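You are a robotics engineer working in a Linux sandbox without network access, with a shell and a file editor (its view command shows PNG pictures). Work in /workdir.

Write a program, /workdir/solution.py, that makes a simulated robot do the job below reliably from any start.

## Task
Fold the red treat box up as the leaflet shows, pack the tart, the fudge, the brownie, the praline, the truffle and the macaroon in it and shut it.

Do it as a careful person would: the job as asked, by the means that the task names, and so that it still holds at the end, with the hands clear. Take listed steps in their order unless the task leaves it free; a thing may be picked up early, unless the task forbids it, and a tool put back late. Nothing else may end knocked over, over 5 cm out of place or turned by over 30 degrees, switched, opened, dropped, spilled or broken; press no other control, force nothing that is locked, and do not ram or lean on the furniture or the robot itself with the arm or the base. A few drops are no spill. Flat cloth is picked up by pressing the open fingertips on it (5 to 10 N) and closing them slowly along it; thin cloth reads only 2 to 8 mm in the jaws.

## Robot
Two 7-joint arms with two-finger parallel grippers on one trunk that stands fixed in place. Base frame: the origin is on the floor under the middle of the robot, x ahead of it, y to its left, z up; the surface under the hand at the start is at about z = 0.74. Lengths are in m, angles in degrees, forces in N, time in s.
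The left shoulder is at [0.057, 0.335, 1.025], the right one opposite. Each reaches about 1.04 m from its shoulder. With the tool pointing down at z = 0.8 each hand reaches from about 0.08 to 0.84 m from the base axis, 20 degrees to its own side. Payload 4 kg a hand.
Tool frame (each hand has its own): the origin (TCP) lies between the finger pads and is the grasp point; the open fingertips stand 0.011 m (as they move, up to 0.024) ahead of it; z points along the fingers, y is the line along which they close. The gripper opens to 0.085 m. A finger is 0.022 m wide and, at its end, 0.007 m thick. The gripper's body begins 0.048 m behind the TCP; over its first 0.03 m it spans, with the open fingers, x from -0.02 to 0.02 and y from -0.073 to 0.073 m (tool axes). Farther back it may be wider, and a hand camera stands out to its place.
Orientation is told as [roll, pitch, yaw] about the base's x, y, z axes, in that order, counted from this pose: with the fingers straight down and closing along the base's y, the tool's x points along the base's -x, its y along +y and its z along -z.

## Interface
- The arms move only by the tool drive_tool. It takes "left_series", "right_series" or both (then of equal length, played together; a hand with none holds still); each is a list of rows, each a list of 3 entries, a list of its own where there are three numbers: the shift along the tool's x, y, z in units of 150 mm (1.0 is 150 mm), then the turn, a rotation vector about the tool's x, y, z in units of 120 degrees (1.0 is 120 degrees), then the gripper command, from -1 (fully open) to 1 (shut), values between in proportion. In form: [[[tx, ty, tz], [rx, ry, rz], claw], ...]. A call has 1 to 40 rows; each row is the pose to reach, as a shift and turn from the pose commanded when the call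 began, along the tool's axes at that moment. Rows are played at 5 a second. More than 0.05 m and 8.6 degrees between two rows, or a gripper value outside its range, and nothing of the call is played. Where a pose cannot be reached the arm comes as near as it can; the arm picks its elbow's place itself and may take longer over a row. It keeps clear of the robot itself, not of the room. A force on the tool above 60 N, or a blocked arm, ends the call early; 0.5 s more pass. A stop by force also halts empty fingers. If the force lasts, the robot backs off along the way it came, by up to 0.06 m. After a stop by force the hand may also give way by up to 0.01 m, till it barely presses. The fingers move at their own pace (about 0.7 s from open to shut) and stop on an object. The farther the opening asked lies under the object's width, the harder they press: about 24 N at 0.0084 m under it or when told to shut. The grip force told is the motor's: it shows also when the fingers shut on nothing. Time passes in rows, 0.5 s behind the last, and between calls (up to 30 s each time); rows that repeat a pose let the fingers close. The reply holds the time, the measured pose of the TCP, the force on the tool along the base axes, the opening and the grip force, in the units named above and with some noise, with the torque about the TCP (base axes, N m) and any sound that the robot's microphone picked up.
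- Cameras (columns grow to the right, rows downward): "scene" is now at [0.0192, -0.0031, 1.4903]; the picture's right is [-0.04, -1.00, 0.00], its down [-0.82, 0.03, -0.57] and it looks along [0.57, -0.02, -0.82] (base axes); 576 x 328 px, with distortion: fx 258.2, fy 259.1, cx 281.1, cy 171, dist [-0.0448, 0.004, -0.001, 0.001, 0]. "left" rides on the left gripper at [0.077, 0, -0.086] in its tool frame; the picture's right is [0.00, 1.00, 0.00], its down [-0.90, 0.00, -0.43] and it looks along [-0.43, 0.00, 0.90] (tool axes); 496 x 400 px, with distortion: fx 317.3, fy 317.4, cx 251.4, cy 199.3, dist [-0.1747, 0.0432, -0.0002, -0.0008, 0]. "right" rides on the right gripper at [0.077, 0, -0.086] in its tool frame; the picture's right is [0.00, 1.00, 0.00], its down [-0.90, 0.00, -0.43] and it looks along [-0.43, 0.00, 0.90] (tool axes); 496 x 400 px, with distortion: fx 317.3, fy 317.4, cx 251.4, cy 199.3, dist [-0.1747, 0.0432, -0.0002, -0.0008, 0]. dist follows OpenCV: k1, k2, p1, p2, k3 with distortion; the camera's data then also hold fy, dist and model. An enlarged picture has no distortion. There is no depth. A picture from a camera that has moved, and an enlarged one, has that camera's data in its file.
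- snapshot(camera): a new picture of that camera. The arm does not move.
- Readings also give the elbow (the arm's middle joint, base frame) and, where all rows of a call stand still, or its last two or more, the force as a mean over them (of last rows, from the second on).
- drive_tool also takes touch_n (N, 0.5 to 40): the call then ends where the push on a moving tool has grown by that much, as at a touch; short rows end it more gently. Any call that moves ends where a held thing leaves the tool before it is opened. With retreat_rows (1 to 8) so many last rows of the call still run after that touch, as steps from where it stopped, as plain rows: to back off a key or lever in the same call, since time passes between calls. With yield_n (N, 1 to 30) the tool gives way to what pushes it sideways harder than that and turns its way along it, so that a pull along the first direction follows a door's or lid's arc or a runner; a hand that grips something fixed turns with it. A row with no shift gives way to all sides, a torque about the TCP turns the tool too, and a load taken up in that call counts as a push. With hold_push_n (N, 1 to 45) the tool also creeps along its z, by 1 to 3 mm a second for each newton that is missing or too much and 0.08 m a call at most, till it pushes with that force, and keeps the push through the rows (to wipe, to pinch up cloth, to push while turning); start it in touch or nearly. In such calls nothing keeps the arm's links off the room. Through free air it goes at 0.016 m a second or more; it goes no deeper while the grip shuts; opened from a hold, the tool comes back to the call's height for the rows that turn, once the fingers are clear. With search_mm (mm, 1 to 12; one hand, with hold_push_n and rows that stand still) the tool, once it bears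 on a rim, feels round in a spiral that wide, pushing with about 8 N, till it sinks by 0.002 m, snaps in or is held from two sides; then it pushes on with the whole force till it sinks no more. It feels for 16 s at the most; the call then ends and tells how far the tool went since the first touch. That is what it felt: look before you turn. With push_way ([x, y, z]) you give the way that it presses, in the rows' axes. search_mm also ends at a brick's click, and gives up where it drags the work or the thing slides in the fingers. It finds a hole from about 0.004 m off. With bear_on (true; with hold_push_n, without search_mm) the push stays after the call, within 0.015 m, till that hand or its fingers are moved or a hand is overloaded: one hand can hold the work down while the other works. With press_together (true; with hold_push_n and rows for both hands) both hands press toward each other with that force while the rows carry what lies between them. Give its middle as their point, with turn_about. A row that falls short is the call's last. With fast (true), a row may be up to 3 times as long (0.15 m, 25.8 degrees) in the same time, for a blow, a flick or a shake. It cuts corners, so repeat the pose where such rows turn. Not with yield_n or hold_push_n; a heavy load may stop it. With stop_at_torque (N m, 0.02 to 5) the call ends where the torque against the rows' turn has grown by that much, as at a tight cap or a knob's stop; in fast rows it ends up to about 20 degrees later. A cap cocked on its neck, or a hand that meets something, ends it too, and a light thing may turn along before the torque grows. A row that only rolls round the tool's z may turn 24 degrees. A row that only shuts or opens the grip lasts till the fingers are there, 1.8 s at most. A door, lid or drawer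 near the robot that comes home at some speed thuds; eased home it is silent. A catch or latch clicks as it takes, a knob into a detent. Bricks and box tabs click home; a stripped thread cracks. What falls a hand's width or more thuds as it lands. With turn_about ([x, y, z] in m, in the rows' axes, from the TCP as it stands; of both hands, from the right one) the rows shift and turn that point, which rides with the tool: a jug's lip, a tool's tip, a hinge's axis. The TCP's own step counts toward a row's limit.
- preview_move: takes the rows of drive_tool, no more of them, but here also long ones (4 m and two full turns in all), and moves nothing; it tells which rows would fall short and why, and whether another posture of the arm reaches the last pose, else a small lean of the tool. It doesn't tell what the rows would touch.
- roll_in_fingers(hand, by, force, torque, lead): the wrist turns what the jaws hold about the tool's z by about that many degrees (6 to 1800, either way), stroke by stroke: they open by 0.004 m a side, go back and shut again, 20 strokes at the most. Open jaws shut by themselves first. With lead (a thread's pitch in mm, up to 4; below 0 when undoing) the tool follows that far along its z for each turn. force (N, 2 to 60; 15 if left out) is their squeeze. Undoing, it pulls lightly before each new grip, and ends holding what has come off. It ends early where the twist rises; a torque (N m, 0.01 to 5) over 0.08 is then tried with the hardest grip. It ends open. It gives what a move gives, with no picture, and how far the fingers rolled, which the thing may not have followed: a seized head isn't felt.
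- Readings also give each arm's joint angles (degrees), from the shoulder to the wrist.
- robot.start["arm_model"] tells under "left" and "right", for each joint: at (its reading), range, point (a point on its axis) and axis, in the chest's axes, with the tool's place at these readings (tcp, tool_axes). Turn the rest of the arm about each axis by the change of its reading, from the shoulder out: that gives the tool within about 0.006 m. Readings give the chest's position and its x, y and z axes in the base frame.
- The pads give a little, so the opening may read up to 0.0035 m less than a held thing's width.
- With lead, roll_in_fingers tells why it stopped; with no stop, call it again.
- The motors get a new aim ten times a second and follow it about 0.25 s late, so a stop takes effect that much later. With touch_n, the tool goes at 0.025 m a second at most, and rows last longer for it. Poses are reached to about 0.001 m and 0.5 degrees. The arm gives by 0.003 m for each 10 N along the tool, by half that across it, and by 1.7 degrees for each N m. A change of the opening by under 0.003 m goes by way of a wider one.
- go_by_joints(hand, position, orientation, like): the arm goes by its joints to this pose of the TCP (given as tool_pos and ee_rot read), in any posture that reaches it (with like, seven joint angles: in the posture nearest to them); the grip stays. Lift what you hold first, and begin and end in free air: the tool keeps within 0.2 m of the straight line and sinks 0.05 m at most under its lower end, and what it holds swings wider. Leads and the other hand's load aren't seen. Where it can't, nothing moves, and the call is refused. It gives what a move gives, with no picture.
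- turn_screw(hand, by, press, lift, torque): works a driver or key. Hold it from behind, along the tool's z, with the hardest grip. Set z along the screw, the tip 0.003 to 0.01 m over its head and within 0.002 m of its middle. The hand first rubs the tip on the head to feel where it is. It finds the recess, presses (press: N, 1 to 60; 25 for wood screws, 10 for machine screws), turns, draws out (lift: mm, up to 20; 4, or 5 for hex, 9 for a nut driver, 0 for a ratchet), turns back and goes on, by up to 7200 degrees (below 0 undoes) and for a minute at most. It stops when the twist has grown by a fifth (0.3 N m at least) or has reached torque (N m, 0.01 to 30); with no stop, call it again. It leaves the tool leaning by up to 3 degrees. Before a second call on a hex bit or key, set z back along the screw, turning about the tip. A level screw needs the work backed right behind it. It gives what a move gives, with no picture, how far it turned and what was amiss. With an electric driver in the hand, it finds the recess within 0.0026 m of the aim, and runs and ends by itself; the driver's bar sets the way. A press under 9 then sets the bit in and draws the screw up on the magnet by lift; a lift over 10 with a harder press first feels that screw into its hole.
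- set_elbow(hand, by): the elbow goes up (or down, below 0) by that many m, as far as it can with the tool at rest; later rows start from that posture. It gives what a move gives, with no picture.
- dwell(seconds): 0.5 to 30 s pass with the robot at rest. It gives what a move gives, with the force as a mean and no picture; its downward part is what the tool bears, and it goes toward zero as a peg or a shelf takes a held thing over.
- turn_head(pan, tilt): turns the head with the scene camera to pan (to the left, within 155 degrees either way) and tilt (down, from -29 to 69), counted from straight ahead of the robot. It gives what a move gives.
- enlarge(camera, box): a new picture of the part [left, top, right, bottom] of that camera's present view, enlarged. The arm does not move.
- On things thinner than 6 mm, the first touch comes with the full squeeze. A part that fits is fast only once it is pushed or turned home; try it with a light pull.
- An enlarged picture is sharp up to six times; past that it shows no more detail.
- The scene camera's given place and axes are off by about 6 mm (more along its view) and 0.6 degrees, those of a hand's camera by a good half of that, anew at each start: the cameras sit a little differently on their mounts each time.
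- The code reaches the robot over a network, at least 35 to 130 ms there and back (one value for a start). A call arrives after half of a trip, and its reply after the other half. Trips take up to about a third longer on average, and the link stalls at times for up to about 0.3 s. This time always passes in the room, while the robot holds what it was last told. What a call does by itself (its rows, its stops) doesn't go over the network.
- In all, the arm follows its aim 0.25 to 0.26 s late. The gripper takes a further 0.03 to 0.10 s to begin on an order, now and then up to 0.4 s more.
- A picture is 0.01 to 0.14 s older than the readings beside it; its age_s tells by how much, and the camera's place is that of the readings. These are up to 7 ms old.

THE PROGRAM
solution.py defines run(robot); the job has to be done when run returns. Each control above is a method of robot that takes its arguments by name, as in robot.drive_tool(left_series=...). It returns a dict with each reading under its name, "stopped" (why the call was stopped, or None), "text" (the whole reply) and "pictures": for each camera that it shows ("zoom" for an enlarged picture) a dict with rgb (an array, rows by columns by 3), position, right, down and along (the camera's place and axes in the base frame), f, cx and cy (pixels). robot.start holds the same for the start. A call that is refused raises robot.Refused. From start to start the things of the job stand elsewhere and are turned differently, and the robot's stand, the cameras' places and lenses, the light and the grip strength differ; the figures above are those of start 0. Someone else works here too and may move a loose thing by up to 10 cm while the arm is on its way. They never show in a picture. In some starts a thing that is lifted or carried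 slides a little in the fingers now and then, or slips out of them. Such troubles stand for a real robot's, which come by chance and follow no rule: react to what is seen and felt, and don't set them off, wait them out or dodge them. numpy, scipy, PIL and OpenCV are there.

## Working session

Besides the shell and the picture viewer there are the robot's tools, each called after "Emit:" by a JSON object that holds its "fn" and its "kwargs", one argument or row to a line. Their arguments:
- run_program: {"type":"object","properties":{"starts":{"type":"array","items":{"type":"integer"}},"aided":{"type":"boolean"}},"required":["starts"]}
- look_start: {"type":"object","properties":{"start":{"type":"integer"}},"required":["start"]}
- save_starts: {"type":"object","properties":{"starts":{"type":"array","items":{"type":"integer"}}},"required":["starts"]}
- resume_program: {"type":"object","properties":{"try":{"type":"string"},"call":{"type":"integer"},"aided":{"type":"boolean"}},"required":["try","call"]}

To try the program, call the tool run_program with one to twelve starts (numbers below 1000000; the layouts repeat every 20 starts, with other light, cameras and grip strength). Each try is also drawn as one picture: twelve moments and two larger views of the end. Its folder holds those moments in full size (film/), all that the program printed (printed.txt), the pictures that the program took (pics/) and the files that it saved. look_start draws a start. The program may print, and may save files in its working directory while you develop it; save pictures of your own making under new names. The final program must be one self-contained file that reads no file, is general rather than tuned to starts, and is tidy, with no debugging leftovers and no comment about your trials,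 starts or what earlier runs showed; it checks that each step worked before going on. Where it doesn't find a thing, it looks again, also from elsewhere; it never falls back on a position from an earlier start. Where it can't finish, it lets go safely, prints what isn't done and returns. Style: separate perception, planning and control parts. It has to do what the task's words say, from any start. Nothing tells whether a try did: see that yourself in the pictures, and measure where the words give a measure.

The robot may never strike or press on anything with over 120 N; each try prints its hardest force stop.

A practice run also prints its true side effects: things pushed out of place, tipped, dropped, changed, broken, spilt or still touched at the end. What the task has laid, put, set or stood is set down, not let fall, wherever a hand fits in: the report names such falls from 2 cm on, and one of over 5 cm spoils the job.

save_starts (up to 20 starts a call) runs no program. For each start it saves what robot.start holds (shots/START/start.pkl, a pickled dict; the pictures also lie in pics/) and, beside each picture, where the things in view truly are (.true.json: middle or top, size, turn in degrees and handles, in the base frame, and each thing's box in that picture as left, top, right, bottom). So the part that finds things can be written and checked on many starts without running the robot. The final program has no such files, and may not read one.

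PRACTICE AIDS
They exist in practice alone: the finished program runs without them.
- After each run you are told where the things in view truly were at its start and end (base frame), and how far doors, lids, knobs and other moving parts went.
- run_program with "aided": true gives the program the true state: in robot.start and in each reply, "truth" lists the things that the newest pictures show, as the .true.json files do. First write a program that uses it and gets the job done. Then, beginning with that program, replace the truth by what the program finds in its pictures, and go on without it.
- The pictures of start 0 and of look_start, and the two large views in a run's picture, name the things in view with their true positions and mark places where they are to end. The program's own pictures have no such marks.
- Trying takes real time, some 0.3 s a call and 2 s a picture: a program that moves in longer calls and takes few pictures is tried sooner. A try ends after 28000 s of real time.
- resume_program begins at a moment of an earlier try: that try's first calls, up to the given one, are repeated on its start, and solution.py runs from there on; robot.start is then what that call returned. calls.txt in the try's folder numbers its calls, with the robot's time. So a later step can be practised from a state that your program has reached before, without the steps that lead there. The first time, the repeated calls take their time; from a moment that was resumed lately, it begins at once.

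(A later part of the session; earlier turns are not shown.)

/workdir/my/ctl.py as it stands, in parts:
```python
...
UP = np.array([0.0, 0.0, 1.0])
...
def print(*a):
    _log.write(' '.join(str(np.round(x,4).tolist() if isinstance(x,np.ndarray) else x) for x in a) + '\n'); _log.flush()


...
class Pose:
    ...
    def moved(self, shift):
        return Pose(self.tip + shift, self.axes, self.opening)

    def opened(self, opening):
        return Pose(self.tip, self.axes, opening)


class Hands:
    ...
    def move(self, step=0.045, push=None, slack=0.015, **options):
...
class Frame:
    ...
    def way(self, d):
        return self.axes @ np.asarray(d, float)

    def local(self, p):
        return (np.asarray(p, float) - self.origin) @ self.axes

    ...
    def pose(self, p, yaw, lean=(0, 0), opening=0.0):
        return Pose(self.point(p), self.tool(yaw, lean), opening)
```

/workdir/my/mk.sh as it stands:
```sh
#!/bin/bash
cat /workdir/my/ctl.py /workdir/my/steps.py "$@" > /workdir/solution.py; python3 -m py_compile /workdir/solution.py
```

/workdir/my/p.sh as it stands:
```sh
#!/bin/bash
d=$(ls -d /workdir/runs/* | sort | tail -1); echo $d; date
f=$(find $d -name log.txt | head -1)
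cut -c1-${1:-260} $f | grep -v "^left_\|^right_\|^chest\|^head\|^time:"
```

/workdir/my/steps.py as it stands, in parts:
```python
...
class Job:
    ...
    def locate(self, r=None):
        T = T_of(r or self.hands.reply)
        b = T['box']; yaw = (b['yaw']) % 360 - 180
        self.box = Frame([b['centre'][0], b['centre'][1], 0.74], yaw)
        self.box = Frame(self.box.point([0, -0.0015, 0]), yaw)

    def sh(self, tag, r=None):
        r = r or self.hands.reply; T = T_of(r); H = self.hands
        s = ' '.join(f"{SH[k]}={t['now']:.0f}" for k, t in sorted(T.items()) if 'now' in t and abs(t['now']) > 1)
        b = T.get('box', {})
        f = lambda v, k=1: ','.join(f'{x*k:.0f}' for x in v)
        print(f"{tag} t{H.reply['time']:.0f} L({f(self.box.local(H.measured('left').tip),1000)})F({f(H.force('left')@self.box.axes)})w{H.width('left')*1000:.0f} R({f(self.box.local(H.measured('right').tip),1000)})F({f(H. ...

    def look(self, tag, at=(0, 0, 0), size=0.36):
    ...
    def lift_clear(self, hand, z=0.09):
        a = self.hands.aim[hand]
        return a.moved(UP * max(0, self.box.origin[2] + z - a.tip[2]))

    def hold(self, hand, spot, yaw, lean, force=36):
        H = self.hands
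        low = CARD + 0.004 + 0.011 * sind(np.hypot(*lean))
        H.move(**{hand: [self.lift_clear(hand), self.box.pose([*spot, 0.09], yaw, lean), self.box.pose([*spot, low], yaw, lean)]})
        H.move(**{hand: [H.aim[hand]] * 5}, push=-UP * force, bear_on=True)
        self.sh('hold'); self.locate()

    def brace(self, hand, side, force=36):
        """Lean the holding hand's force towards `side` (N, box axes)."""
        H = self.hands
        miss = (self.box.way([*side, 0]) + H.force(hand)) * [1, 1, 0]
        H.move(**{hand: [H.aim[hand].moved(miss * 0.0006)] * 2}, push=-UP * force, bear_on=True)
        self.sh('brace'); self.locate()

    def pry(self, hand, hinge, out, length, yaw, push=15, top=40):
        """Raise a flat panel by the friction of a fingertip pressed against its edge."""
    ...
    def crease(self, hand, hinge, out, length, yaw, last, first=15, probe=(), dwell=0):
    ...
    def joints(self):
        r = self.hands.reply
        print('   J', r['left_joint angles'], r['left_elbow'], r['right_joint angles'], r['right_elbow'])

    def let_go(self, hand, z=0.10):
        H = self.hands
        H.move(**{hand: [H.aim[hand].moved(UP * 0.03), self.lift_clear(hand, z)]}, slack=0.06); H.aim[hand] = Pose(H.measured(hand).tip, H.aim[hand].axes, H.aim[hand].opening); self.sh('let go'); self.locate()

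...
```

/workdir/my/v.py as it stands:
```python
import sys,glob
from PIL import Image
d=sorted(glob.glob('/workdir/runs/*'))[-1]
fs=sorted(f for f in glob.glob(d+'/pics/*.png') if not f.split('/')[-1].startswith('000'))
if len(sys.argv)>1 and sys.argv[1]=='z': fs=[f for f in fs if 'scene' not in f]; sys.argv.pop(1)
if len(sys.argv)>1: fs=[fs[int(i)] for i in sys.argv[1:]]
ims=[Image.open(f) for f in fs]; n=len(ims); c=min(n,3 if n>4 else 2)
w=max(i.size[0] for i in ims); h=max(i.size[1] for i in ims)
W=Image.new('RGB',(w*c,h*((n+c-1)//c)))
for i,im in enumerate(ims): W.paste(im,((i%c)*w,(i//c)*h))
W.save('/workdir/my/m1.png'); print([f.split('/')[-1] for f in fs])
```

```bash
cd /workdir && sh my/p.sh | sed 's/ R([^|]*|/ |/; s/lbe=[0-9]* //; s/rbe=[0-9]* //' | tail -45; ls runs/028_start17 runs/028_start17/pics; python3 my/v.py z; cat my/geo.py
```

```text
/workdir/runs/028_start17
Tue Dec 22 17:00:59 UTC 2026
LOOK f t121 L(-117,67,91)F(0,-0,1)w0 | lfe=84 ls=89 rfe=81 rs=87 | box(0,0,1) -179.0 0
touch t125 L(-2,230,-0)F(-1,1,1)w0 | ls=89 rfe=81 rs=87 | box(0,0,1) -179.0 0
press t127 L(-1,224,0)F(-3,14,4)w0 | ls=89 rfe=81 rs=87 | box(0,0,1) -179.0 0
arc t129 L(-1,202,46)F(-2,7,5)w0 | iw=37 ls=89 rfe=81 rs=87 wt=18 | box(-0,-1,1) -179.0 0
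under t132 L(0,226,3)F(0,-1,-0)w0 | iw=14 ls=89 rfe=81 rs=87 wt=3 | box(0,0,1) -179.0 0
up t134 L(-0,170,75)F(0,3,1)w0 | fw=32 iw=33 ls=89 rfe=81 rs=87 wt=16 | box(0,0,1) -179.0 0
up t138 L(-0,124,76)F(0,1,2)w0 | fw=71 iw=24 lfe=87 ls=86 rfe=86 wt=10 | box(0,0,1) -179.0 0
LOOK f t138 L(-0,124,76)F(0,1,2)w0 | fw=71 iw=24 lfe=87 ls=86 rfe=86 wt=10 | box(0,0,1) -179.0 0
over t139 L(0,84,74)F(-2,3,5)w0 | fw=91 iw=32 lfe=92 ls=86 rfe=92 wt=18 | box(0,0,1) -179.0 0
open t141 L(0,89,64)F(-1,1,8)w40 | fw=91 iw=35 lfe=100 ls=86 rfe=95 wt=30 | box(0,0,1) -179.0 0
flat t142 L(0,90,53)F(-2,2,9)w38 | fw=91 iw=36 lfe=96 ls=86 rfe=97 wt=57 | box(0,0,1) -179.0 0
down t143 L(0,87,53)F(1,1,13)w34 | fw=91 iw=39 lfe=99 ls=86 rfe=97 wt=58 | box(0,0,1) -179.0 0
down t144 L(0,86,44)F(1,-1,9)w33 | fw=91 iw=70 lfe=93 ls=86 rfe=94 wt=56 | box(0,1,1) -179.0 0
down t145 L(-1,87,31)F(1,-2,4)w30 | fw=88 iw=82 lfe=89 ls=86 rfe=89 wt=61 | box(0,1,1) -179.0 0
low t146 L(-1,85,14)F(0,-2,3)w34 | fw=88 iw=92 lfe=89 ls=87 rfe=89 wt=60 | box(0,1,1) -179.0 0
low t147 L(-0,87,11)F(-1,0,3)w27 | fw=89 iw=100 lfe=90 ls=87 rfe=90 wt=60 | box(0,1,1) -179.0 0
pinch t148 L(-0,96,9)F(-2,4,-0)w9 | fw=90 iw=116 lfe=90 ls=88 rfe=90 wt=64 | box(0,1,1) -179.0 0
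grip 16.1
seat t150 L(1,95,7)F(-7,10,18)w9 | fw=90 iw=116 lfe=90 ls=88 rfe=90 wt=64 | box(1,1,1) -179.0 0
17.0 ['stopped', 'text', 'time', 'chest position', 'chest axes', 'head pan, tilt', 'truth', 'pictures']
seat t152 L(2,95,3)F(-9,13,30)w9 | fw=90 iw=116 lfe=90 ls=88 rfe=90 wt=64 | box(1,-0,1) -179.0 0
16.8 ['stopped', 'text', 'time', 'chest position', 'chest axes', 'head pan, tilt', 'truth', 'pictures']
seat t154 L(2,95,3)F(-12,17,40)w9 | fw=90 iw=116 lfe=90 ls=88 rfe=90 wt=64 | box(1,-0,1) -179.0 0
16.3 ['stopped', 'text', 'time', 'chest position', 'chest axes', 'head pan, tilt', 'truth', 'pictures']
LOOK pinch t154 L(2,95,3)F(-12,17,40)w9 | fw=90 iw=116 lfe=90 ls=88 rfe=90 wt=64 | box(1,-0,1) -179.0 0
eased t155 L(2,95,3)F(1,4,6)w9 | fw=90 iw=117 lfe=90 ls=88 rfe=90 wt=63 | box(1,-0,1) -179.0 0
released t156 L(0,91,9)F(1,-4,-2)w31 | fw=89 iw=111 lfe=90 ls=88 rfe=90 wt=51 | box(1,-0,1) -179.0 0
away t158 L(4,293,161)F(-0,1,-1)w30 | fw=51 iw=68 lfe=86 ls=88 rfe=85 rs=87 | box(0,1,1) -179.0 0
LOOK end t158 L(4,293,161)F(-0,1,-1)w30 | fw=51 iw=68 lfe=86 ls=88 rfe=85 rs=87 | box(0,1,1) -179.0 0
runs/028_start17:
calls.txt
film
film.png
log.txt
pics
printed.txt
solution.py

runs/028_start17/pics:
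081_scene.json
081_scene.png
082_zoom.json
082_zoom.png
093_zoom.json
093_zoom.png
108_zoom.json
108_zoom.png
113_zoom.json
113_zoom.png
['082_zoom.png', '093_zoom.png', '108_zoom.png', '113_zoom.png']
import numpy as np, json, cv2
from PIL import Image
def load(path):
    c=json.load(open(path+'.json')); c['rgb']=np.array(Image.open(path+'.png').convert('RGB'))
    return c
def project(c,P):
    P=np.asarray(P,float)-np.array(c['position'])
    x=P@np.array(c['right']); y=P@np.array(c['down']); z=P@np.array(c['along'])
    z=np.where(z<1e-3,np.nan,z)
    x=x/z;y=y/z
    if c.get('dist') is not None:
        k1,k2,p1,p2,k3=c['dist']; r2=x*x+y*y; f=1+k1*r2+k2*r2*r2+k3*r2**3
        x,y=x*f+2*p1*x*y+p2*(r2+2*x*x),y*f+p1*(r2+2*y*y)+2*p2*x*y
    return np.stack([c['f']*x+c['cx'],c.get('fy',c['f'])*y+c['cy']],-1)
def ortho(c,o,ex,ey,xr,yr,res):
    xs=np.arange(xr[0],xr[1],res); ys=np.arange(yr[0],yr[1],res)
    P=np.array(o)+xs[None,:,None]*np.array(ex)+ys[:,None,None]*np.array(ey)
    uv=np.nan_to_num(project(c,P),nan=-10).astype(np.float32)
    im=cv2.remap(c['rgb'],uv[...,0],uv[...,1],cv2.INTER_CUBIC)
    H,W=c['rgb'].shape[:2]
    ok=(uv[...,0]>1)&(uv[...,0]<W-2)&(uv[...,1]>1)&(uv[...,1]<H-2)
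    return im,ok
```

View /workdir/start0/pics/000_scene.png

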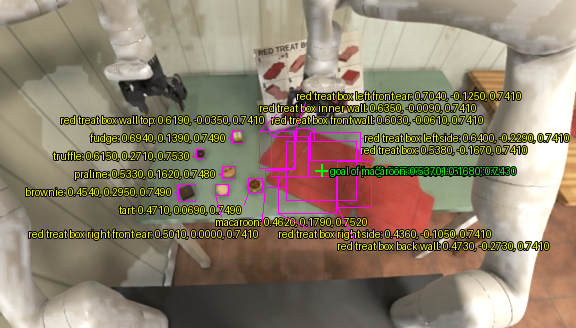

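View /workdir/my/m1.png

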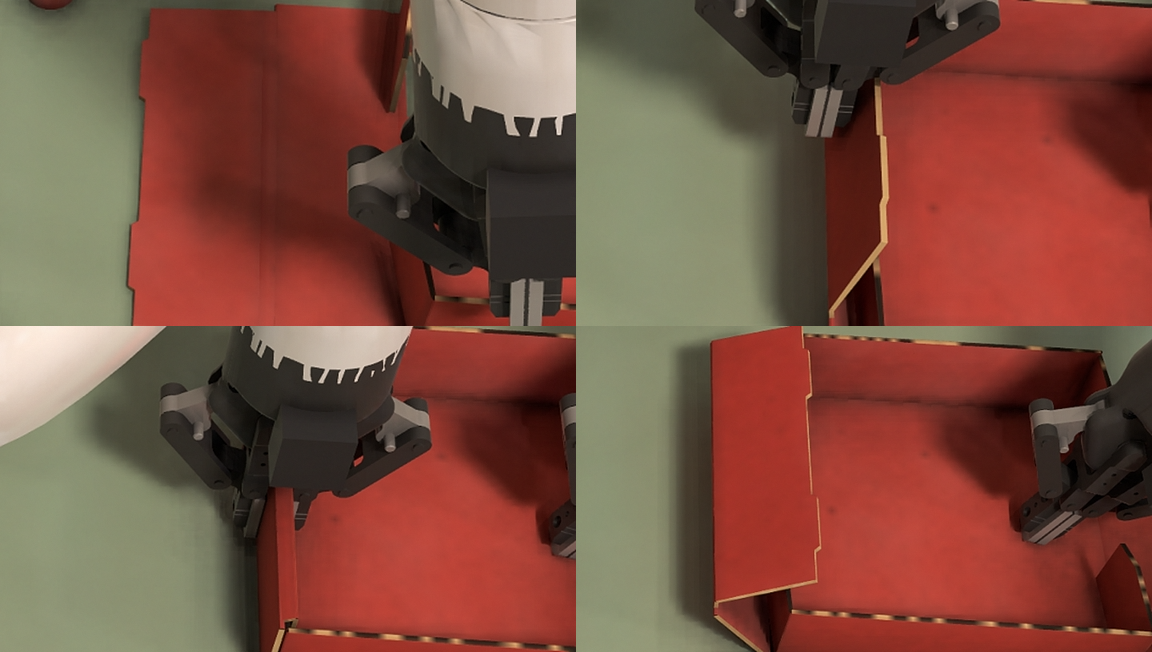

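```bash
cd /workdir && cat runs/028_start17/calls.txt | cut -c1-150 | tail -40; cat shots/17/pics/*scene.true.json 2>/dev/null | head -c 3500; ls shots/17 shots/17/pics
```

```text
47 98.1 s drive_tool
48 100.7 s drive_tool
49 102.5 s drive_tool
50 105.5 s drive_tool
51 107.2 s drive_tool
52 110.0 s drive_tool
53 112.3 s drive_tool
54 114.1 s drive_tool
55 115.9 s drive_tool
56 118.1 s drive_tool
57 119.6 s drive_tool
58 120.6 s drive_tool
59 120.7 s snapshot
60 120.8 s enlarge
61 124.2 s drive_tool
62 125.3 s drive_tool
63 127.1 s drive_tool
64 129.1 s drive_tool
65 130.6 s drive_tool
66 131.8 s drive_tool
67 134.2 s drive_tool
68 137.6 s drive_tool
69 137.6 s enlarge
70 139.4 s drive_tool
71 140.6 s drive_tool
72 141.6 s drive_tool
73 142.6 s drive_tool
74 143.6 s drive_tool
75 144.6 s drive_tool
76 145.9 s drive_tool
77 146.9 s drive_tool
78 148.5 s drive_tool
79 150.3 s drive_tool
80 152.1 s drive_tool
81 153.9 s drive_tool
82 153.9 s enlarge
83 154.9 s drive_tool
84 156.1 s drive_tool
85 158.3 s drive_tool
86 158.4 s enlarge
{"time_s": 0.0, "things": [{"name": "red treat box", "centre": [0.527, -0.206, 0.741], "size": [0.183, 0.193, 0.003], "yaw": -180.0, "tilt": 0, "foot_top_z": [0.74, 0.743], "box": [323, 156, 382, 203]}, {"name": "tart", "centre": [0.404, 0.087, 0.749], "size": [0.048, 0.047, 0.018], "yaw": 153.0, "tilt": 0, "foot_top_z": [0.74, 0.758], "box": [259, 194, 273, 206]}, {"name": "red treat box inside", "top": [0.527, -0.208, 0.743], "size": [0.156, 0.156], "yaw": -180.0}, {"name": "fudge", "centre": [0.56, 0.177, 0.749], "size": [0.048, 0.034, 0.018], "yaw": -145.0, "tilt": 0, "foot_top_z": [0.74, 0.758], "box": [240, 154, 253, 168]}, {"name": "brownie", "centre": [0.401, 0.225, 0.749], "size": [0.042, 0.042, 0.018], "yaw": -163.0, "tilt": 0, "foot_top_z":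 [0.74, 0.758], "box": [218, 191, 232, 205]}, {"name": "praline", "centre": [0.539, 0.277, 0.748], "size": [0.048, 0.047, 0.017], "yaw": 130.0, "tilt": 0, "foot_top_z": [0.74, 0.757], "box": [213, 158, 225, 170]}, {"name": "truffle", "centre": [0.619, 0.058, 0.753], "size": [0.033, 0.032, 0.026], "yaw": -115.0, "tilt": 0, "foot_top_z": [0.74, 0.766], "box": [276, 147, 285, 155]}, {"name": "macaroon", "centre": [0.625, 0.31, 0.752], "size": [0.041, 0.04, 0.025], "yaw": 7.0, "tilt": 0, "foot_top_z": [0.74, 0.765], "box": [210, 140, 222, 150]}, {"name": "red treat box front wall", "centre": [0.527, -0.082, 0.741], "moves": "turns", "axis": [1.0, 0.01, 0.0], "pivot": [0.527, -0.11, 0.741], "now": -0.0, "shut_open": [90.0, 0.0], "box": [308, 154, 324, 198]}, {"name": "red treat box wall top", "centre": [0.527, -0.051, 0.741], "moves": "turns", "axis": [1.0, 0.01, 0.0], "pivot": [0.527, -0.055, 0.741], "now": -0.0, "shut_open": [90.0, 0.0], "box": [306, 155, 309, 196]}, {"name": "red treat box right side", "centre": [0.408, -0.207, 0.741], "moves": "turns", "axis": [-0.01, 1.0, 0.0], "pivot": [0.436, -0.207, 0.741], "now": 0.0, "shut_open": [90.0, 0.0], "box": [325, 198, 383, 218]}, {"name": "red treat box right front ear", "centre": [0.408, -0.084, 0.741], "handles": [[0.412, -0.062, 0.741]], "moves": "turns", "axis": [1.0, 0.01, 0.0], "pivot": [0.407, -0.114, 0.741], "now": -0.0, "shut_open": [90.0, 0.0], "box": [307, 197, 326, 213]}, {"name": "red treat box left side", "centre": [0.647, -0.206, 0.741], "moves": "turns", "axis": [0.01, -1.0, 0.0], "pivot": [0.619, -0.206, 0.741], "now": 0.0, "shut_open": [90.0, 0.0], "box": [324, 145, 374, 159]}, {"name": "red treat box inner wall", "centre": [0.526, -0.021, 0.741], "handles": [[0.526, -0.002, 0.741]], "moves": "turns", "axis":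 [1.0, 0.01, 0.0], "pivot": [0.527, -0.048, 0.741], "now": -0.0, "shut_open": [90.0, 0.0], "box": [290, 155, 307, 196]}, {"name": "red treat box left front ear", "centre": [0.646, -0.083, 0.741], "handles": [[0.635, -0.061, 0.741]], "moves": "turns", "axis": [1.0, 0.01, 0.0], "pivot": [0.647, -0.112, 0.741], "now": -0.0, "shut_open": [90.0, 0.0], "box": [309, 144, 324, 155]}, {"name": "red treat box back wall", "centre": [0.528, -0.331, 0.741], "moves": "turns", "axis": [-1.0, -0.01, 0.0], "pivot": [0.528, -0.303, 0.741], "now": -0.0, "shut_open": [90.0, 0.0], "box": [374, 159, 398, 203]}]}shots/17:
pics
start.pkl

shots/17/pics:
000_left.json
000_left.png
000_left.true.json
000_right.json
000_right.png
000_right.true.json
000_scene.json
000_scene.png
000_scene.true.json
```

```bash
cd /workdir
cat > my/r4.py <<'E'
def run(robot):
    J = Job(robot); H = J.hands; box = J.box
    J.sh('start')
    a = box.local(H.aim['left'].tip)
    H.move(left=[box.pose([0.0, 0.093, 0.016], 180, (-15, 0)), box.pose([0.0, 0.093, 0.024], 180, (-40, 0)), box.pose([0.0, 0.093, 0.024], 180, (-40, 0))], slack=0.03); J.sh('lean'); J.joints()
    for f in (12, 25, 38):
        H.move(left=[H.aim['left'].opened(0.0)] * 5, push=-UP * f); J.sh('seat')
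        print(H.reply['left_grip_force'], H.reply['left_wrist_torque'])
    J.look('pinch', (0, 0.09, 0.03), 0.22)
    H.move(left=[H.aim['left'].moved(UP * 0.012)] * 2, slack=0.05); J.sh('eased')
    H.move(left=[H.aim['left'].opened(0.03).moved(UP * 0.005)] * 3, slack=0.04); J.sh('released')
    H.move(left=[J.lift_clear('left', 0.12), H.aim['left'].moved([0, 0.2, 0.15])], slack=0.05); J.sh('away')
    J.look('end', (0, 0.05, 0.03), 0.25)
E
my/mk.sh my/r4.py
```

```text
(no output)
```

Emit:
{"fn": "resume_program", "kwargs": {
  "try": "028_start17",
  "call": 78,
  "aided": true
}}

```text
start 17: the program ran to its end; ended at 160 s after 10 calls; force stops 0; side effects: treats is still touched; picture: runs/029_start17/film.png
truly, at the start (base frame, m): red treat box middle [0.527, -0.206, 0.741], turned -180.0 degrees; tart middle [0.404, 0.087, 0.749], turned 153.0 degrees; red treat box inside top [0.527, -0.208, 0.743], turned -180.0 degrees; fudge middle [0.56, 0.177, 0.749], turned -145.0 degrees; brownie middle [0.401, 0.225, 0.749], turned -163.0 degrees; praline middle [0.539, 0.277, 0.748], turned 130.0 degrees; truffle middle [0.619, 0.058, 0.753], turned -115.0 degrees; macaroon middle [0.625, 0.31, 0.752], turned 7.0 degrees; red treat box front wall middle [0.527, -0.082, 0.741], turned to -0.0 degrees (shut 90.0, open 0.0); red treat box wall top middle [0.527, -0.051, 0.741], turned to -0.0 degrees (shut 90.0, open 0.0); red treat box right side middle [0.408, -0.207, 0.741], turned to 0.0 degrees (shut 90.0, open 0.0); red treat box right front ear middle [0.408, -0.084, 0.741], turned to -0.0 degrees (shut 90.0, open 0.0); red treat box left side middle [0.647, -0.206, 0.741], turned to 0.0 degrees (shut 90.0, open 0.0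); red treat box inner wall middle [0.526, -0.021, 0.741], turned to -0.0 degrees (shut 90.0, open 0.0); red treat box left front ear middle [0.646, -0.083, 0.741], turned to -0.0 degrees (shut 90.0, open 0.0); red treat box back wall middle [0.528, -0.331, 0.741], turned to -0.0 degrees (shut 90.0, open 0.0)
truly, at the end (base frame, m): red treat box middle [0.528, -0.203, 0.741], turned -179.0 degrees; tart middle [0.404, 0.087, 0.749], turned 153.0 degrees; red treat box inside top [0.528, -0.205, 0.743], turned -179.0 degrees; brownie middle [0.401, 0.225, 0.749], turned -163.0 degrees; truffle middle [0.619, 0.058, 0.753], turned -115.0 degrees; red treat box back wall middle [0.531, -0.328, 0.742], turned to 0.3 degrees (shut 90.0, open 0.0); red treat box left back ear middle [0.593, -0.297, 0.769], turned to 86.4 degrees (shut 90.0, open 0.0); red treat box right back ear middle [0.467, -0.295, 0.769], turned to 94.8 degrees (shut 90.0, open 0.0); red treat box left side middle [0.62, -0.202, 0.769], turned to 88.8 degrees (shut 90.0, open 0.0); red treat box right side middle [0.436, -0.205, 0.769], turned to 88.8 degrees (shut 90.0, open 0.0); red treat box inner wall middle [0.527, -0.114, 0.771], turned to 98.6 degrees (shut 90.0, open 0.0); red treat box wall top middle [0.527, -0.11, 0.797], turned to 80.5 degrees (shut 90.0, open 0.0); red treat box front wall middle [0.527, -0.107, 0.769], turned to 89.6 degrees (shut 90.0, open 0.0); red treat box right front ear middle [0.464, -0.111, 0.77], turned to 89.6 degrees (shut 90.0, open 0.0); red treat box lid middle [0.533, -0.447, 0.742], turned to -0.3 degrees (shut 90.0, open 0.0); red treat box left lid wing middle [0.642, -0.448, 0.742], turned to 0.0 degrees (shut 90.0, open 0.0)
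truly, parts that move: red treat box front wall turns from 90 (shut) to 0 (open) degrees: -0 at the start, -0.1 to 90.9 on the way, 89.6 at the end; red treat box wall top turns from 90 (shut) to 0 (open) degrees: -0 at the start, -0 to 81.1 on the way, 80.5 at the end; red treat box right side turns from 90 (shut) to 0 (open) degrees: 0 at the start, 0 to 88.8 on the way, 88.8 at the end; red treat box right front ear turns from 90 (shut) to 0 (open) degrees: -0 at the start, -0 to 97.1 on the way, 89.6 at the end; red treat box left side turns from 90 (shut) to 0 (open) degrees: 0 at the start, 0 to 89.2 on the way, 88.8 at the end; red treat box inner wall turns from 90 (shut) to 0 (open) degrees: -0 at the start, -0 to 117.3 on the way, 98.6 at the end; red treat box left front ear turns from 90 (shut) to 0 (open) degrees: -0 at the start, -0 to 100.2 on the way, 90.6 at the end; red treat box back wall turns from 90 (shut) to 0 (open) degrees: -0 at the start, -0 to 1.8 on the way, 0.3 at the end
```

```bash
cd /workdir && sh my/p.sh | sed 's/ R([^|]*|/ |/; s/lbe=[0-9]* //; s/rbe=[0-9]* //'; python3 my/v.py z
```

```text
/workdir/runs/029_start17
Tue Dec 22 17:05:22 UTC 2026
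start t148 L(-0,94,9)F(-2,4,0)w9 | fw=90 iw=116 lfe=90 ls=88 rfe=90 wt=64 | box(0,0,1) -179.0 0
lean t150 L(1,94,19)F(4,1,-10)w10 | bw=2 fw=90 iw=117 lfe=90 ls=88 rfe=90 wt=62 | box(0,0,4) -179.0 2
   J [88.0, 63.0, 49.3, 93.3, -20.0, 18.5, -49.5] [0.0831, -0.0447, 1.2097] [-23.4, 49.9, -28.2, 100.3, 1.7, 35.0, 4.0] [0.3534, -0.4647, 1.2977]
seat t152 L(1,95,13)F(-5,10,13)w9 | fw=90 iw=117 lfe=90 ls=88 rfe=90 wt=62 | box(0,0,1) -179.0 0
16.6 [0.25, 0.03, 0.07]
seat t154 L(2,94,13)F(-8,12,25)w10 | fw=90 iw=117 lfe=90 ls=88 rfe=90 wt=63 | box(0,0,1) -179.0 0
16.7 [0.31, 0.02, 0.07]
NOTE ['heard: click, click']
seat t155 L(2,94,10)F(-9,15,37)w10 | fw=90 iw=100 lfe=90 ls=89 rfe=90 wt=81 | box(0,0,1) -179.0 0
17.5 [0.41, -0.18, 0.34]
LOOK pinch t155 L(2,94,10)F(-9,15,37)w10 | fw=90 iw=100 lfe=90 rfe=90 wt=81 | box(0,0,1) -179.0 0
eased t156 L(2,94,10)F(-4,10,16)w10 | fw=90 iw=99 lfe=90 rfe=90 wt=81 | box(0,0,1) -179.0 0
released t158 L(1,92,11)F(-2,5,8)w30 | fw=90 iw=98 lfe=91 rfe=91 wt=81 | box(0,0,1) -179.0 0
away t160 L(4,291,154)F(-0,1,0)w30 | fw=90 iw=99 ls=89 rs=89 wt=80 | box(0,0,1) -179.0 0
LOOK end t160 L(4,291,154)F(-0,1,0)w30 | fw=90 iw=99 ls=89 rs=89 wt=80 | box(0,0,1) -179.0 0
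['111_zoom.png', '115_zoom.png']
```

```bash
cd /workdir
sed -n 76,90p runs/029_start17/calls.txt
cat > my/r5.py <<'E'
def run(robot):
    J = Job(robot); H = J.hands; box = J.box
    J.sh('start')
    H.move(left=[H.aim['left'].moved(UP * 0.0005)] * 2, slack=0.05); J.sh('eased')
    H.move(left=[H.aim['left'].moved(UP * 0.012)] * 2, slack=0.05); J.sh('eased')
    J.let_go('right', 0.12)
    H.move(right=[J.box.pose([-0.16, -0.14, 0.12], 180)], left=[H.aim['left'].moved(box.way([0, 0.11 * k / 4, 0])) for k in (1, 2, 3, 4)], slack=0.03); J.sh('slid'); J.locate()
    H.move(left=[H.aim['left'].opened(0.03).moved(UP * 0.002)] * 3, slack=0.04); J.sh('released')
    H.move(left=[J.lift_clear('left', 0.10), J.box.pose([0, 0.05, 0.11], 180, (-10, 22))], slack=0.05); J.sh('away'); J.locate(); J.joints()
    J.hold('left', (0, -0.20), 180, (-10, 22)); J.joints()
    for sx in (-1, 1):
        J.brace('left', (6 * sx, 0))
        J.pry('right', (sx * 0.087, -0.245), (sx, 0), 0.046, 180)
        J.crease('right', (sx * 0.087, -0.29), (sx, 0), 0.046, 180, 135, probe=(142,), dwell=6)
    J.joints()
    J.look('wings', (0, -0.2, 0.03), 0.3)
E
my/mk.sh my/r5.py
```

```text
76 145.9 s drive_tool
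77 146.9 s drive_tool
78 148.5 s drive_tool
79 150.5 s drive_tool
80 152.1 s drive_tool
81 153.7 s drive_tool
82 155.3 s drive_tool
83 155.3 s snapshot
84 155.4 s enlarge
85 156.4 s drive_tool
86 157.6 s drive_tool
87 159.9 s drive_tool
88 160.0 s enlarge
```

Emit:
{"fn": "resume_program", "kwargs": {
  "try": "029_start17",
  "call": 82,
  "aided": true
}}

```text
start 17: the program crashed; ended at 192 s after 20 calls; force stops 0; side effects: treats lid is still touched; picture: runs/030_start17/film.png
truly, at the start (base frame, m): red treat box middle [0.527, -0.206, 0.741], turned -180.0 degrees; tart middle [0.404, 0.087, 0.749], turned 153.0 degrees; red treat box inside top [0.527, -0.208, 0.743], turned -180.0 degrees; fudge middle [0.56, 0.177, 0.749], turned -145.0 degrees; brownie middle [0.401, 0.225, 0.749], turned -163.0 degrees; praline middle [0.539, 0.277, 0.748], turned 130.0 degrees; truffle middle [0.619, 0.058, 0.753], turned -115.0 degrees; macaroon middle [0.625, 0.31, 0.752], turned 7.0 degrees; red treat box front wall middle [0.527, -0.082, 0.741], turned to -0.0 degrees (shut 90.0, open 0.0); red treat box wall top middle [0.527, -0.051, 0.741], turned to -0.0 degrees (shut 90.0, open 0.0); red treat box right side middle [0.408, -0.207, 0.741], turned to 0.0 degrees (shut 90.0, open 0.0); red treat box right front ear middle [0.408, -0.084, 0.741], turned to -0.0 degrees (shut 90.0, open 0.0); red treat box left side middle [0.647, -0.206, 0.741], turned to 0.0 degrees (shut 90.0, open 0.0); red treat box inner wall middle [0.526, -0.021, 0.741], turned to -0.0 degrees (shut 90.0, open 0.0); red treat box left front ear middle [0.646, -0.083, 0.741], turned to -0.0 degrees (shut 90.0, open 0.0); red treat box back wall middle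 [0.528, -0.331, 0.741], turned to -0.0 degrees (shut 90.0, open 0.0)
truly, at the end (base frame, m): red treat box middle [0.53, -0.105, 0.741], turned -178.0 degrees; tart middle [0.404, 0.087, 0.749], turned 153.0 degrees; red treat box inside top [0.53, -0.106, 0.743], turned -178.0 degrees; fudge middle [0.56, 0.177, 0.749], turned -145.0 degrees; brownie middle [0.401, 0.225, 0.749], turned -163.0 degrees; red treat box lid middle [0.538, -0.348, 0.741], turned to 0.0 degrees (shut 90.0, open 0.0); red treat box back wall middle [0.534, -0.229, 0.742], turned to -0.0 degrees (shut 90.0, open 0.0); red treat box right lid wing middle [0.448, -0.354, 0.763], turned to 83.3 degrees (shut 90.0, open 0.0); red treat box right back ear middle [0.47, -0.198, 0.77], turned to 94.5 degrees (shut 90.0, open 0.0); red treat box left back ear middle [0.596, -0.198, 0.77], turned to 86.1 degrees (shut 90.0, open 0.0); red treat box left lid wing middle [0.647, -0.348, 0.742], turned to 0.2 degrees (shut 90.0, open 0.0); red treat box lid flap middle [0.542, -0.462, 0.742], turned to 0.2 degrees (shut 90.0, open 0.0); red treat box right side middle [0.438, -0.108, 0.769], turned to 88.8 degrees (shut 90.0, open 0.0); red treat box left side middle [0.622, -0.102, 0.769], turned to 88.8 degrees (shut 90.0, open 0.0); red treat box inner wall middle [0.527, -0.015, 0.77], turned to 97.7 degrees (shut 90.0, open 0.0); red treat box wall top middle [0.527, -0.011, 0.797], turned to 81.5 degrees (shut 90.0, open 0.0)
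truly, parts that move: red treat box front wall turns from 90 (shut) to 0 (open) degrees: -0 at the start, -0 to 90.4 on the way, 89.5 at the end; red treat box wall top turns from 90 (shut) to 0 (open) degrees: -0 at the start, -0 to 81.7 on the way, 81.5 at the end; red treat box right side turns from 90 (shut) to 0 (open) degrees: 0 at the start, 0 to 88.8 on the way, 88.8 at the end; red treat box right front ear turns from 90 (shut) to 0 (open) degrees: -0 at the start, -0 to -0 on the way, -0 at the end; red treat box left side turns from 90 (shut) to 0 (open) degrees: 0 at the start, 0 to 88.8 on the way, 88.8 at the end; red treat box inner wall turns from 90 (shut) to 0 (open) degrees: -0 at the start, -0 to 117.3 on the way, 97.7 at the end; red treat box left front ear turns from 90 (shut) to 0 (open) degrees: -0 at the start, -0 to -0 on the way, -0 at the end; red treat box back wall turns from 90 (shut) to 0 (open) degrees: -0 at the start, -2.7 to 1.8 on the way, -0 at the end
Traceback (most recent call last):
  File "solution.py", line 330, in run
    J.brace('left', (6 * sx, 0))
    ~~~~~~~^^^^^^^^^^^^^^^^^^^^^
  File "solution.py", line 196, in brace
    H.move(**{hand: [H.aim[hand].moved(miss * 0.0006)] * 2}, push=-UP * force, bear_on=True)
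    ~~~~~~^^^^^^^^^^^^^^^^^^^^^^^^^^^^^^^^^^^^^^^^^^^^^^^^^^^^^^^^^^^^^^^^^^^^^^^^^^^^^^^^^^
  File "solution.py", line 123, in move
    raise Failure(stopped)
<run_path>.Failure: stopped in row 2 (left hand): the arm was blocked (hand on something outside); the commanded pose is now the measured one
```

```bash
cd /workdir && sh my/p.sh | sed 's/lbe=[0-9]* //; s/rbe=[0-9]* //; s/[lr]fe=[0-9]* //g; s/fw=[0-9]* //; s/iw=[0-9]* //'; python3 my/v.py z
```

```text
/workdir/runs/030_start17
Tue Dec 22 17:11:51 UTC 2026
start t155 L(2,94,10)F(-10,14,37)w9 R(2,-55,3)F(-1,-3,36)w0 | ls=89 rs=89 wt=81 | box(0,0,1) -179.0 0
eased t156 L(2,94,10)F(-9,14,36)w9 R(2,-55,3)F(-1,-3,36)w0 | ls=89 rs=89 wt=81 | box(0,0,1) -179.0 0
eased t157 L(2,94,10)F(-4,8,14)w9 R(2,-55,3)F(-3,-4,37)w0 | ls=89 rs=89 wt=82 | box(0,0,1) -179.0 0
let go t158 L(3,89,10)F(-1,2,12)w9 R(-2,-54,101)F(-1,-0,-0)w0 | ls=89 rs=89 wt=82 | box(-0,-6,2) 180.0 0
slid t160 L(1,199,10)F(0,-3,12)w9 R(-160,-140,122)F(-1,-0,0)w0 | bw=-1 ls=89 rs=89 wt=82 | box(1,104,3) -179.0 1
released t161 L(1,97,11)F(-0,-1,12)w30 R(-166,-241,122)F(-0,1,-0)w0 | bw=-3 ls=89 lid=-2 rs=89 wt=82 | box(0,0,5) -179.0 2
away t164 L(-2,56,102)F(-0,-0,-0)w0 R(-166,-241,122)F(-0,1,1)w0 | ls=89 rs=89 wt=82 | box(-1,4,2) -179.0 0
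   J [29.5, 37.2, -3.3, 96.0, -24.5, 28.5, -12.0] [0.2843, 0.2085, 1.3607] [-22.6, 16.2, -22.5, 123.7, 9.0, 42.3, -5.8] [0.1626, -0.38, 1.4263]
hold t168 L(-1,-203,5)F(-4,7,21)w0 R(-165,-245,122)F(-0,1,-0)w0 | ls=89 rs=89 wt=82 | box(2,-3,2) -179.0 0
   J [53.2, 64.8, 6.6, 55.6, -20.7, 36.6, -37.4] [0.2934, 0.0299, 1.2065] [-22.7, 16.2, -22.5, 123.7, 9.0, 42.3, -5.8] [0.1626, -0.38, 1.4263]
brace t169 L(-3,-200,5)F(1,2,27)w0 R(-167,-242,122)F(-0,-0,1)w0 | ls=89 rs=89 wt=82 | box(0,0,2) -179.0 0
touch t172 L(-3,-200,5)F(-2,7,35)w0 R(-150,-245,0)F(-0,-0,0)w0 | ls=89 rs=89 wt=82 | box(0,0,2) -179.0 0
press 0.1 t174 L(-3,-200,5)F(-1,6,35)w0 R(-144,-246,0)F(-15,-0,10)w0 | ls=89 rs=89 wt=82 | box(0,0,2) -179.0 0
arc t176 L(-1,-201,5)F(1,7,35)w0 R(-131,-247,30)F(-15,-2,5)w0 | ls=89 rw=39 rs=89 wt=82 | box(0,0,2) -178.0 0
under t178 L(-4,-200,5)F(0,7,36)w0 R(-149,-289,3)F(1,-0,1)w0 | ls=89 rw=12 rs=89 wt=82 | box(0,0,2) -178.0 0
over t181 L(-4,-201,5)F(1,6,35)w0 R(-78,-291,26)F(-5,-0,3)w0 | ls=89 rw=133 rs=89 wt=82 | box(-0,-1,2) -178.0 0
over 142 t182 L(-4,-201,5)F(2,7,35)w0 R(-74,-291,23)F(-4,-1,3)w0 | ls=89 rw=141 rs=89 wt=82 | box(-0,-1,2) -178.0 0
dwell t189 L(-4,-201,5)F(1,4,35)w0 R(-74,-291,22)F(-4,-1,2)w0 | ls=89 rw=142 rs=89 wt=82 | box(-0,-1,2) -178.0 0
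back t191 L(-4,-201,5)F(2,5,35)w0 R(-123,-288,77)F(-1,-0,0)w0 | ls=89 rw=83 rs=89 wt=82 | box(-0,-1,2) -178.0 0
NOTE ['stops so far: 1']Traceback (most recent call last):
  File "/workdir/my/v.py", line 8, in <module>
    w=max(i.size[0] for i in ims); h=max(i.size[1] for i in ims)
ValueError: max() iterable argument is empty
```

```bash
cd /workdir && tail -3 runs/030_start17/calls.txt
python3 - <<'E'
s=open('my/steps.py').read()
s=s.replace("""        H.move(**{hand: [H.aim[hand].moved(miss * 0.0006)] * 2}, push=-UP * force, bear_on=True)
""","""        try:
            H.move(**{hand: [H.aim[hand].moved(miss * 0.0006)] * 2}, push=-UP * force, bear_on=True)
        except Failure as e:
            print(e); self.sh('blocked')
            H.move(**{hand: [H.aim[hand]] * 8}, push=-UP * force, bear_on=True)
""")
open('my/steps.py','w').write(s)
E
cat > my/r5.py <<'E'
def run(robot):
    J = Job(robot); H = J.hands; box = J.box
    J.sh('start')
    for sx in (1,):
        J.pry('right', (sx * 0.087, -0.245), (sx, 0), 0.046, 180)
        J.crease('right', (sx * 0.087, -0.29), (sx, 0), 0.046, 180, 135, probe=(142,), dwell=6)
    J.joints()
    J.look('wings', (0, -0.2, 0.03), 0.3)
    H.move(right=[J.box.pose([0.1, -0.33, 0.10], 180), J.box.pose([0, -0.39, 0.09], 90)]); J.joints()
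    J.pry('right', (0, -0.335), (0, -1), 0.047, 90); J.joints()
    J.crease('right', (0, -0.335), (0, -1), 0.047, 90, 100, probe=(), dwell=0)
    J.look('flap', (0, -0.2, 0.03), 0.3)
E
my/mk.sh my/r5.py
```

```text
100 188.8 s dwell
101 190.8 s drive_tool
102 192.2 s drive_tool
```

Emit:
{"fn": "resume_program", "kwargs": {
  "try": "030_start17",
  "call": 101,
  "aided": true
}}

```text
start 17: the program ran to its end; ended at 230 s after 22 calls; force stops 0; side effects: treats lid is still touched; picture: runs/031_start17/film.png
truly, at the start (base frame, m): red treat box middle [0.527, -0.206, 0.741], turned -180.0 degrees; tart middle [0.404, 0.087, 0.749], turned 153.0 degrees; red treat box inside top [0.527, -0.208, 0.743], turned -180.0 degrees; fudge middle [0.56, 0.177, 0.749], turned -145.0 degrees; brownie middle [0.401, 0.225, 0.749], turned -163.0 degrees; praline middle [0.539, 0.277, 0.748], turned 130.0 degrees; truffle middle [0.619, 0.058, 0.753], turned -115.0 degrees; macaroon middle [0.625, 0.31, 0.752], turned 7.0 degrees; red treat box front wall middle [0.527, -0.082, 0.741], turned to -0.0 degrees (shut 90.0, open 0.0); red treat box wall top middle [0.527, -0.051, 0.741], turned to -0.0 degrees (shut 90.0, open 0.0); red treat box right side middle [0.408, -0.207, 0.741], turned to 0.0 degrees (shut 90.0, open 0.0); red treat box right front ear middle [0.408, -0.084, 0.741], turned to -0.0 degrees (shut 90.0, open 0.0); red treat box left side middle [0.647, -0.206, 0.741], turned to 0.0 degrees (shut 90.0, open 0.0); red treat box inner wall middle [0.526, -0.021, 0.741], turned to -0.0 degrees (shut 90.0, open 0.0); red treat box left front ear middle [0.646, -0.083, 0.741], turned to -0.0 degrees (shut 90.0, open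 0.0); red treat box back wall middle [0.528, -0.331, 0.741], turned to -0.0 degrees (shut 90.0, open 0.0)
truly, at the end (base frame, m): red treat box middle [0.529, -0.106, 0.742], turned -179.0 degrees; tart middle [0.404, 0.087, 0.749], turned 153.0 degrees; red treat box inside top [0.529, -0.108, 0.743], turned -179.0 degrees; fudge middle [0.56, 0.177, 0.749], turned -145.0 degrees; brownie middle [0.401, 0.225, 0.749], turned -163.0 degrees; red treat box lid middle [0.534, -0.349, 0.741], turned to 0.1 degrees (shut 90.0, open 0.0); red treat box back wall middle [0.532, -0.23, 0.741], turned to -0.1 degrees (shut 90.0, open 0.0); red treat box lid flap middle [0.537, -0.456, 0.758], turned to 46.5 degrees (shut 90.0, open 0.0); red treat box right lid wing middle [0.445, -0.355, 0.763], turned to 83.3 degrees (shut 90.0, open 0.0); red treat box left lid wing middle [0.623, -0.351, 0.763], turned to 84.9 degrees (shut 90.0, open 0.0); red treat box right back ear middle [0.468, -0.198, 0.77], turned to 94.5 degrees (shut 90.0, open 0.0); red treat box left back ear middle [0.594, -0.2, 0.77], turned to 86.1 degrees (shut 90.0, open 0.0); red treat box right side middle [0.437, -0.108, 0.769], turned to 88.8 degrees (shut 90.0, open 0.0); red treat box left side middle [0.621, -0.104, 0.769], turned to 88.8 degrees (shut 90.0, open 0.0); red treat box inner wall middle [0.527, -0.016, 0.77], turned to 97.8 degrees (shut 90.0, open 0.0); red treat box wall top middle [0.527, -0.013, 0.797], turned to 81.4 degrees (shut 90.0, open 0.0)
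truly, parts that move: red treat box front wall turns from 90 (shut) to 0 (open) degrees: -0 at the start, -0 to 90.4 on the way, 89.5 at the end; red treat box wall top turns from 90 (shut) to 0 (open) degrees: -0 at the start, -0 to 81.7 on the way, 81.4 at the end; red treat box right side turns from 90 (shut) to 0 (open) degrees: 0 at the start, 0 to 88.8 on the way, 88.8 at the end; red treat box right front ear turns from 90 (shut) to 0 (open) degrees: -0 at the start, -0 to -0 on the way, -0 at the end; red treat box left side turns from 90 (shut) to 0 (open) degrees: 0 at the start, 0 to 88.8 on the way, 88.8 at the end; red treat box inner wall turns from 90 (shut) to 0 (open) degrees: -0 at the start, -0 to 117.3 on the way, 97.8 at the end; red treat box left front ear turns from 90 (shut) to 0 (open) degrees: -0 at the start, -0 to -0 on the way, -0 at the end; red treat box back wall turns from 90 (shut) to 0 (open) degrees: -0 at the start, -2.7 to 1.8 on the way, -0.1 at the end
```

```bash
cd /workdir && sh my/p.sh | sed 's/lbe=[0-9]* //; s/rbe=[0-9]* //; s/[lr]fe=[0-9]* //g; s/fw=[0-9]* //; s/iw=[0-9]* //; s/ls=89 //; s/rs=89 //; s/wt=82 //'; python3 my/v.py z
```

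```text
/workdir/runs/031_start17
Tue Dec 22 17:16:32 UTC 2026
start t191 L(-4,-200,5)F(2,4,36)w0 R(-123,-287,77)F(-1,0,0)w0 | rw=83 | box(0,0,2) -178.0 0
touch t195 L(-4,-200,5)F(2,5,34)w0 R(150,-244,-0)F(0,-1,1)w0 | rw=83 | box(0,0,2) -178.0 0
press 2.6 t196 L(-6,-200,5)F(-1,6,36)w0 R(142,-245,3)F(13,-2,-0)w0 | lw=3 rw=83 | box(0,0,2) -179.0 0
arc t198 L(-7,-201,5)F(-2,4,35)w0 R(127,-246,34)F(10,-1,4)w0 | lw=45 rw=83 | box(-1,-1,2) -179.0 0
under t201 L(-3,-200,5)F(-2,5,36)w0 R(148,-290,3)F(-0,0,-1)w0 | lw=18 rw=83 | box(0,0,2) -179.0 0
over t203 L(-3,-200,5)F(-2,4,35)w0 R(78,-290,29)F(4,-2,2)w0 | lw=129 rw=83 | box(0,0,2) -179.0 0
over 142 t204 L(-3,-200,5)F(-2,4,35)w0 R(71,-290,23)F(3,-0,3)w0 | lw=144 rw=83 | box(0,0,2) -179.0 0
dwell t211 L(-3,-200,5)F(-2,5,36)w0 R(71,-290,23)F(2,-0,2)w0 | lw=145 rw=83 wt=81 | box(0,0,2) -179.0 0
back t213 L(-3,-200,5)F(-2,4,35)w0 R(125,-290,73)F(0,-0,-1)w0 | lw=85 rw=83 wt=81 | box(0,0,2) -179.0 0
   J [53.1, 64.2, 5.8, 57.7, -21.1, 33.6, -36.7] [0.2912, 0.0277, 1.2071] [-14.6, 52.3, -17.5, 66.1, 15.1, 64.1, -2.2] [0.3814, -0.4205, 1.2846]
LOOK wings t213 L(-3,-200,5)F(-2,4,35)w0 R(125,-290,73)F(0,-0,-1)w0 | lw=85 rw=83 wt=81 | box(0,0,2) -179.0 0
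   J [53.1, 64.2, 5.8, 57.7, -21.1, 33.6, -36.8] [0.2912, 0.0277, 1.2071] [-16.9, 37.9, 4.3, 90.3, -3.6, 52.0, -66.8] [0.3043, -0.4085, 1.3567]
touch t219 L(-3,-200,5)F(-2,4,35)w0 R(-2,-398,-0)F(-1,-1,2)w0 | lw=85 rw=83 wt=81 | box(0,0,2) -179.0 0
press 0.3 t221 L(-3,-200,5)F(-1,4,37)w0 R(-1,-391,0)F(1,-15,1)w0 | lw=85 rw=83 wt=81 | box(0,0,2) -179.0 0
arc t223 L(-3,-200,5)F(-1,3,35)w0 R(-0,-376,32)F(-1,-9,4)w0 | lw=85 flap=50 rw=83 wt=81 | box(0,0,2) -179.0 0
   J [53.1, 64.2, 5.8, 57.7, -21.1, 33.6, -36.8] [0.2912, 0.0277, 1.2071] [-15.1, 42.3, 4.2, 94.9, -3.6, 42.6, -68.5] [0.3335, -0.4097, 1.3361]
under t225 L(-3,-200,5)F(-2,5,36)w0 R(-0,-398,2)F(-0,-0,0)w0 | lw=85 flap=22 rw=83 wt=81 | box(0,0,2) -179.0 0
over t228 L(-3,-200,5)F(-1,4,35)w0 R(0,-343,37)F(2,-3,-1)w0 | lw=85 flap=94 rw=83 wt=81 | box(0,0,2) -179.0 0
back t230 L(-3,-200,5)F(-1,4,35)w0 R(-0,-373,76)F(-1,0,-0)w0 | lw=85 flap=46 rw=83 wt=81 | box(0,0,2) -179.0 0
LOOK flap t230 L(-3,-200,5)F(-1,4,35)w0 R(-0,-373,76)F(-1,0,-0)w0 | lw=85 flap=46 rw=83 wt=81 | box(0,0,2) -179.0 0
['147_zoom.png', '158_zoom.png']
```

View /workdir/my/m1.png

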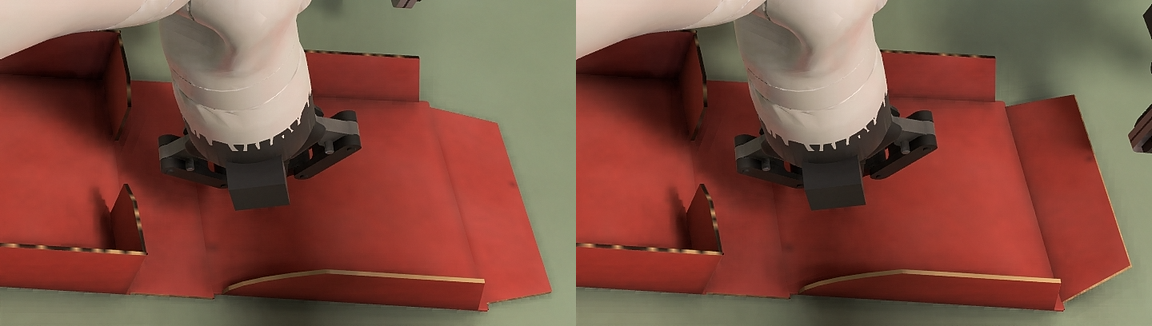

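```bash
cd /workdir && tail -4 runs/031_start17/calls.txt
```

```text
120 224.9 s drive_tool
121 227.5 s drive_tool
122 230.0 s drive_tool
123 230.1 s enlarge
```

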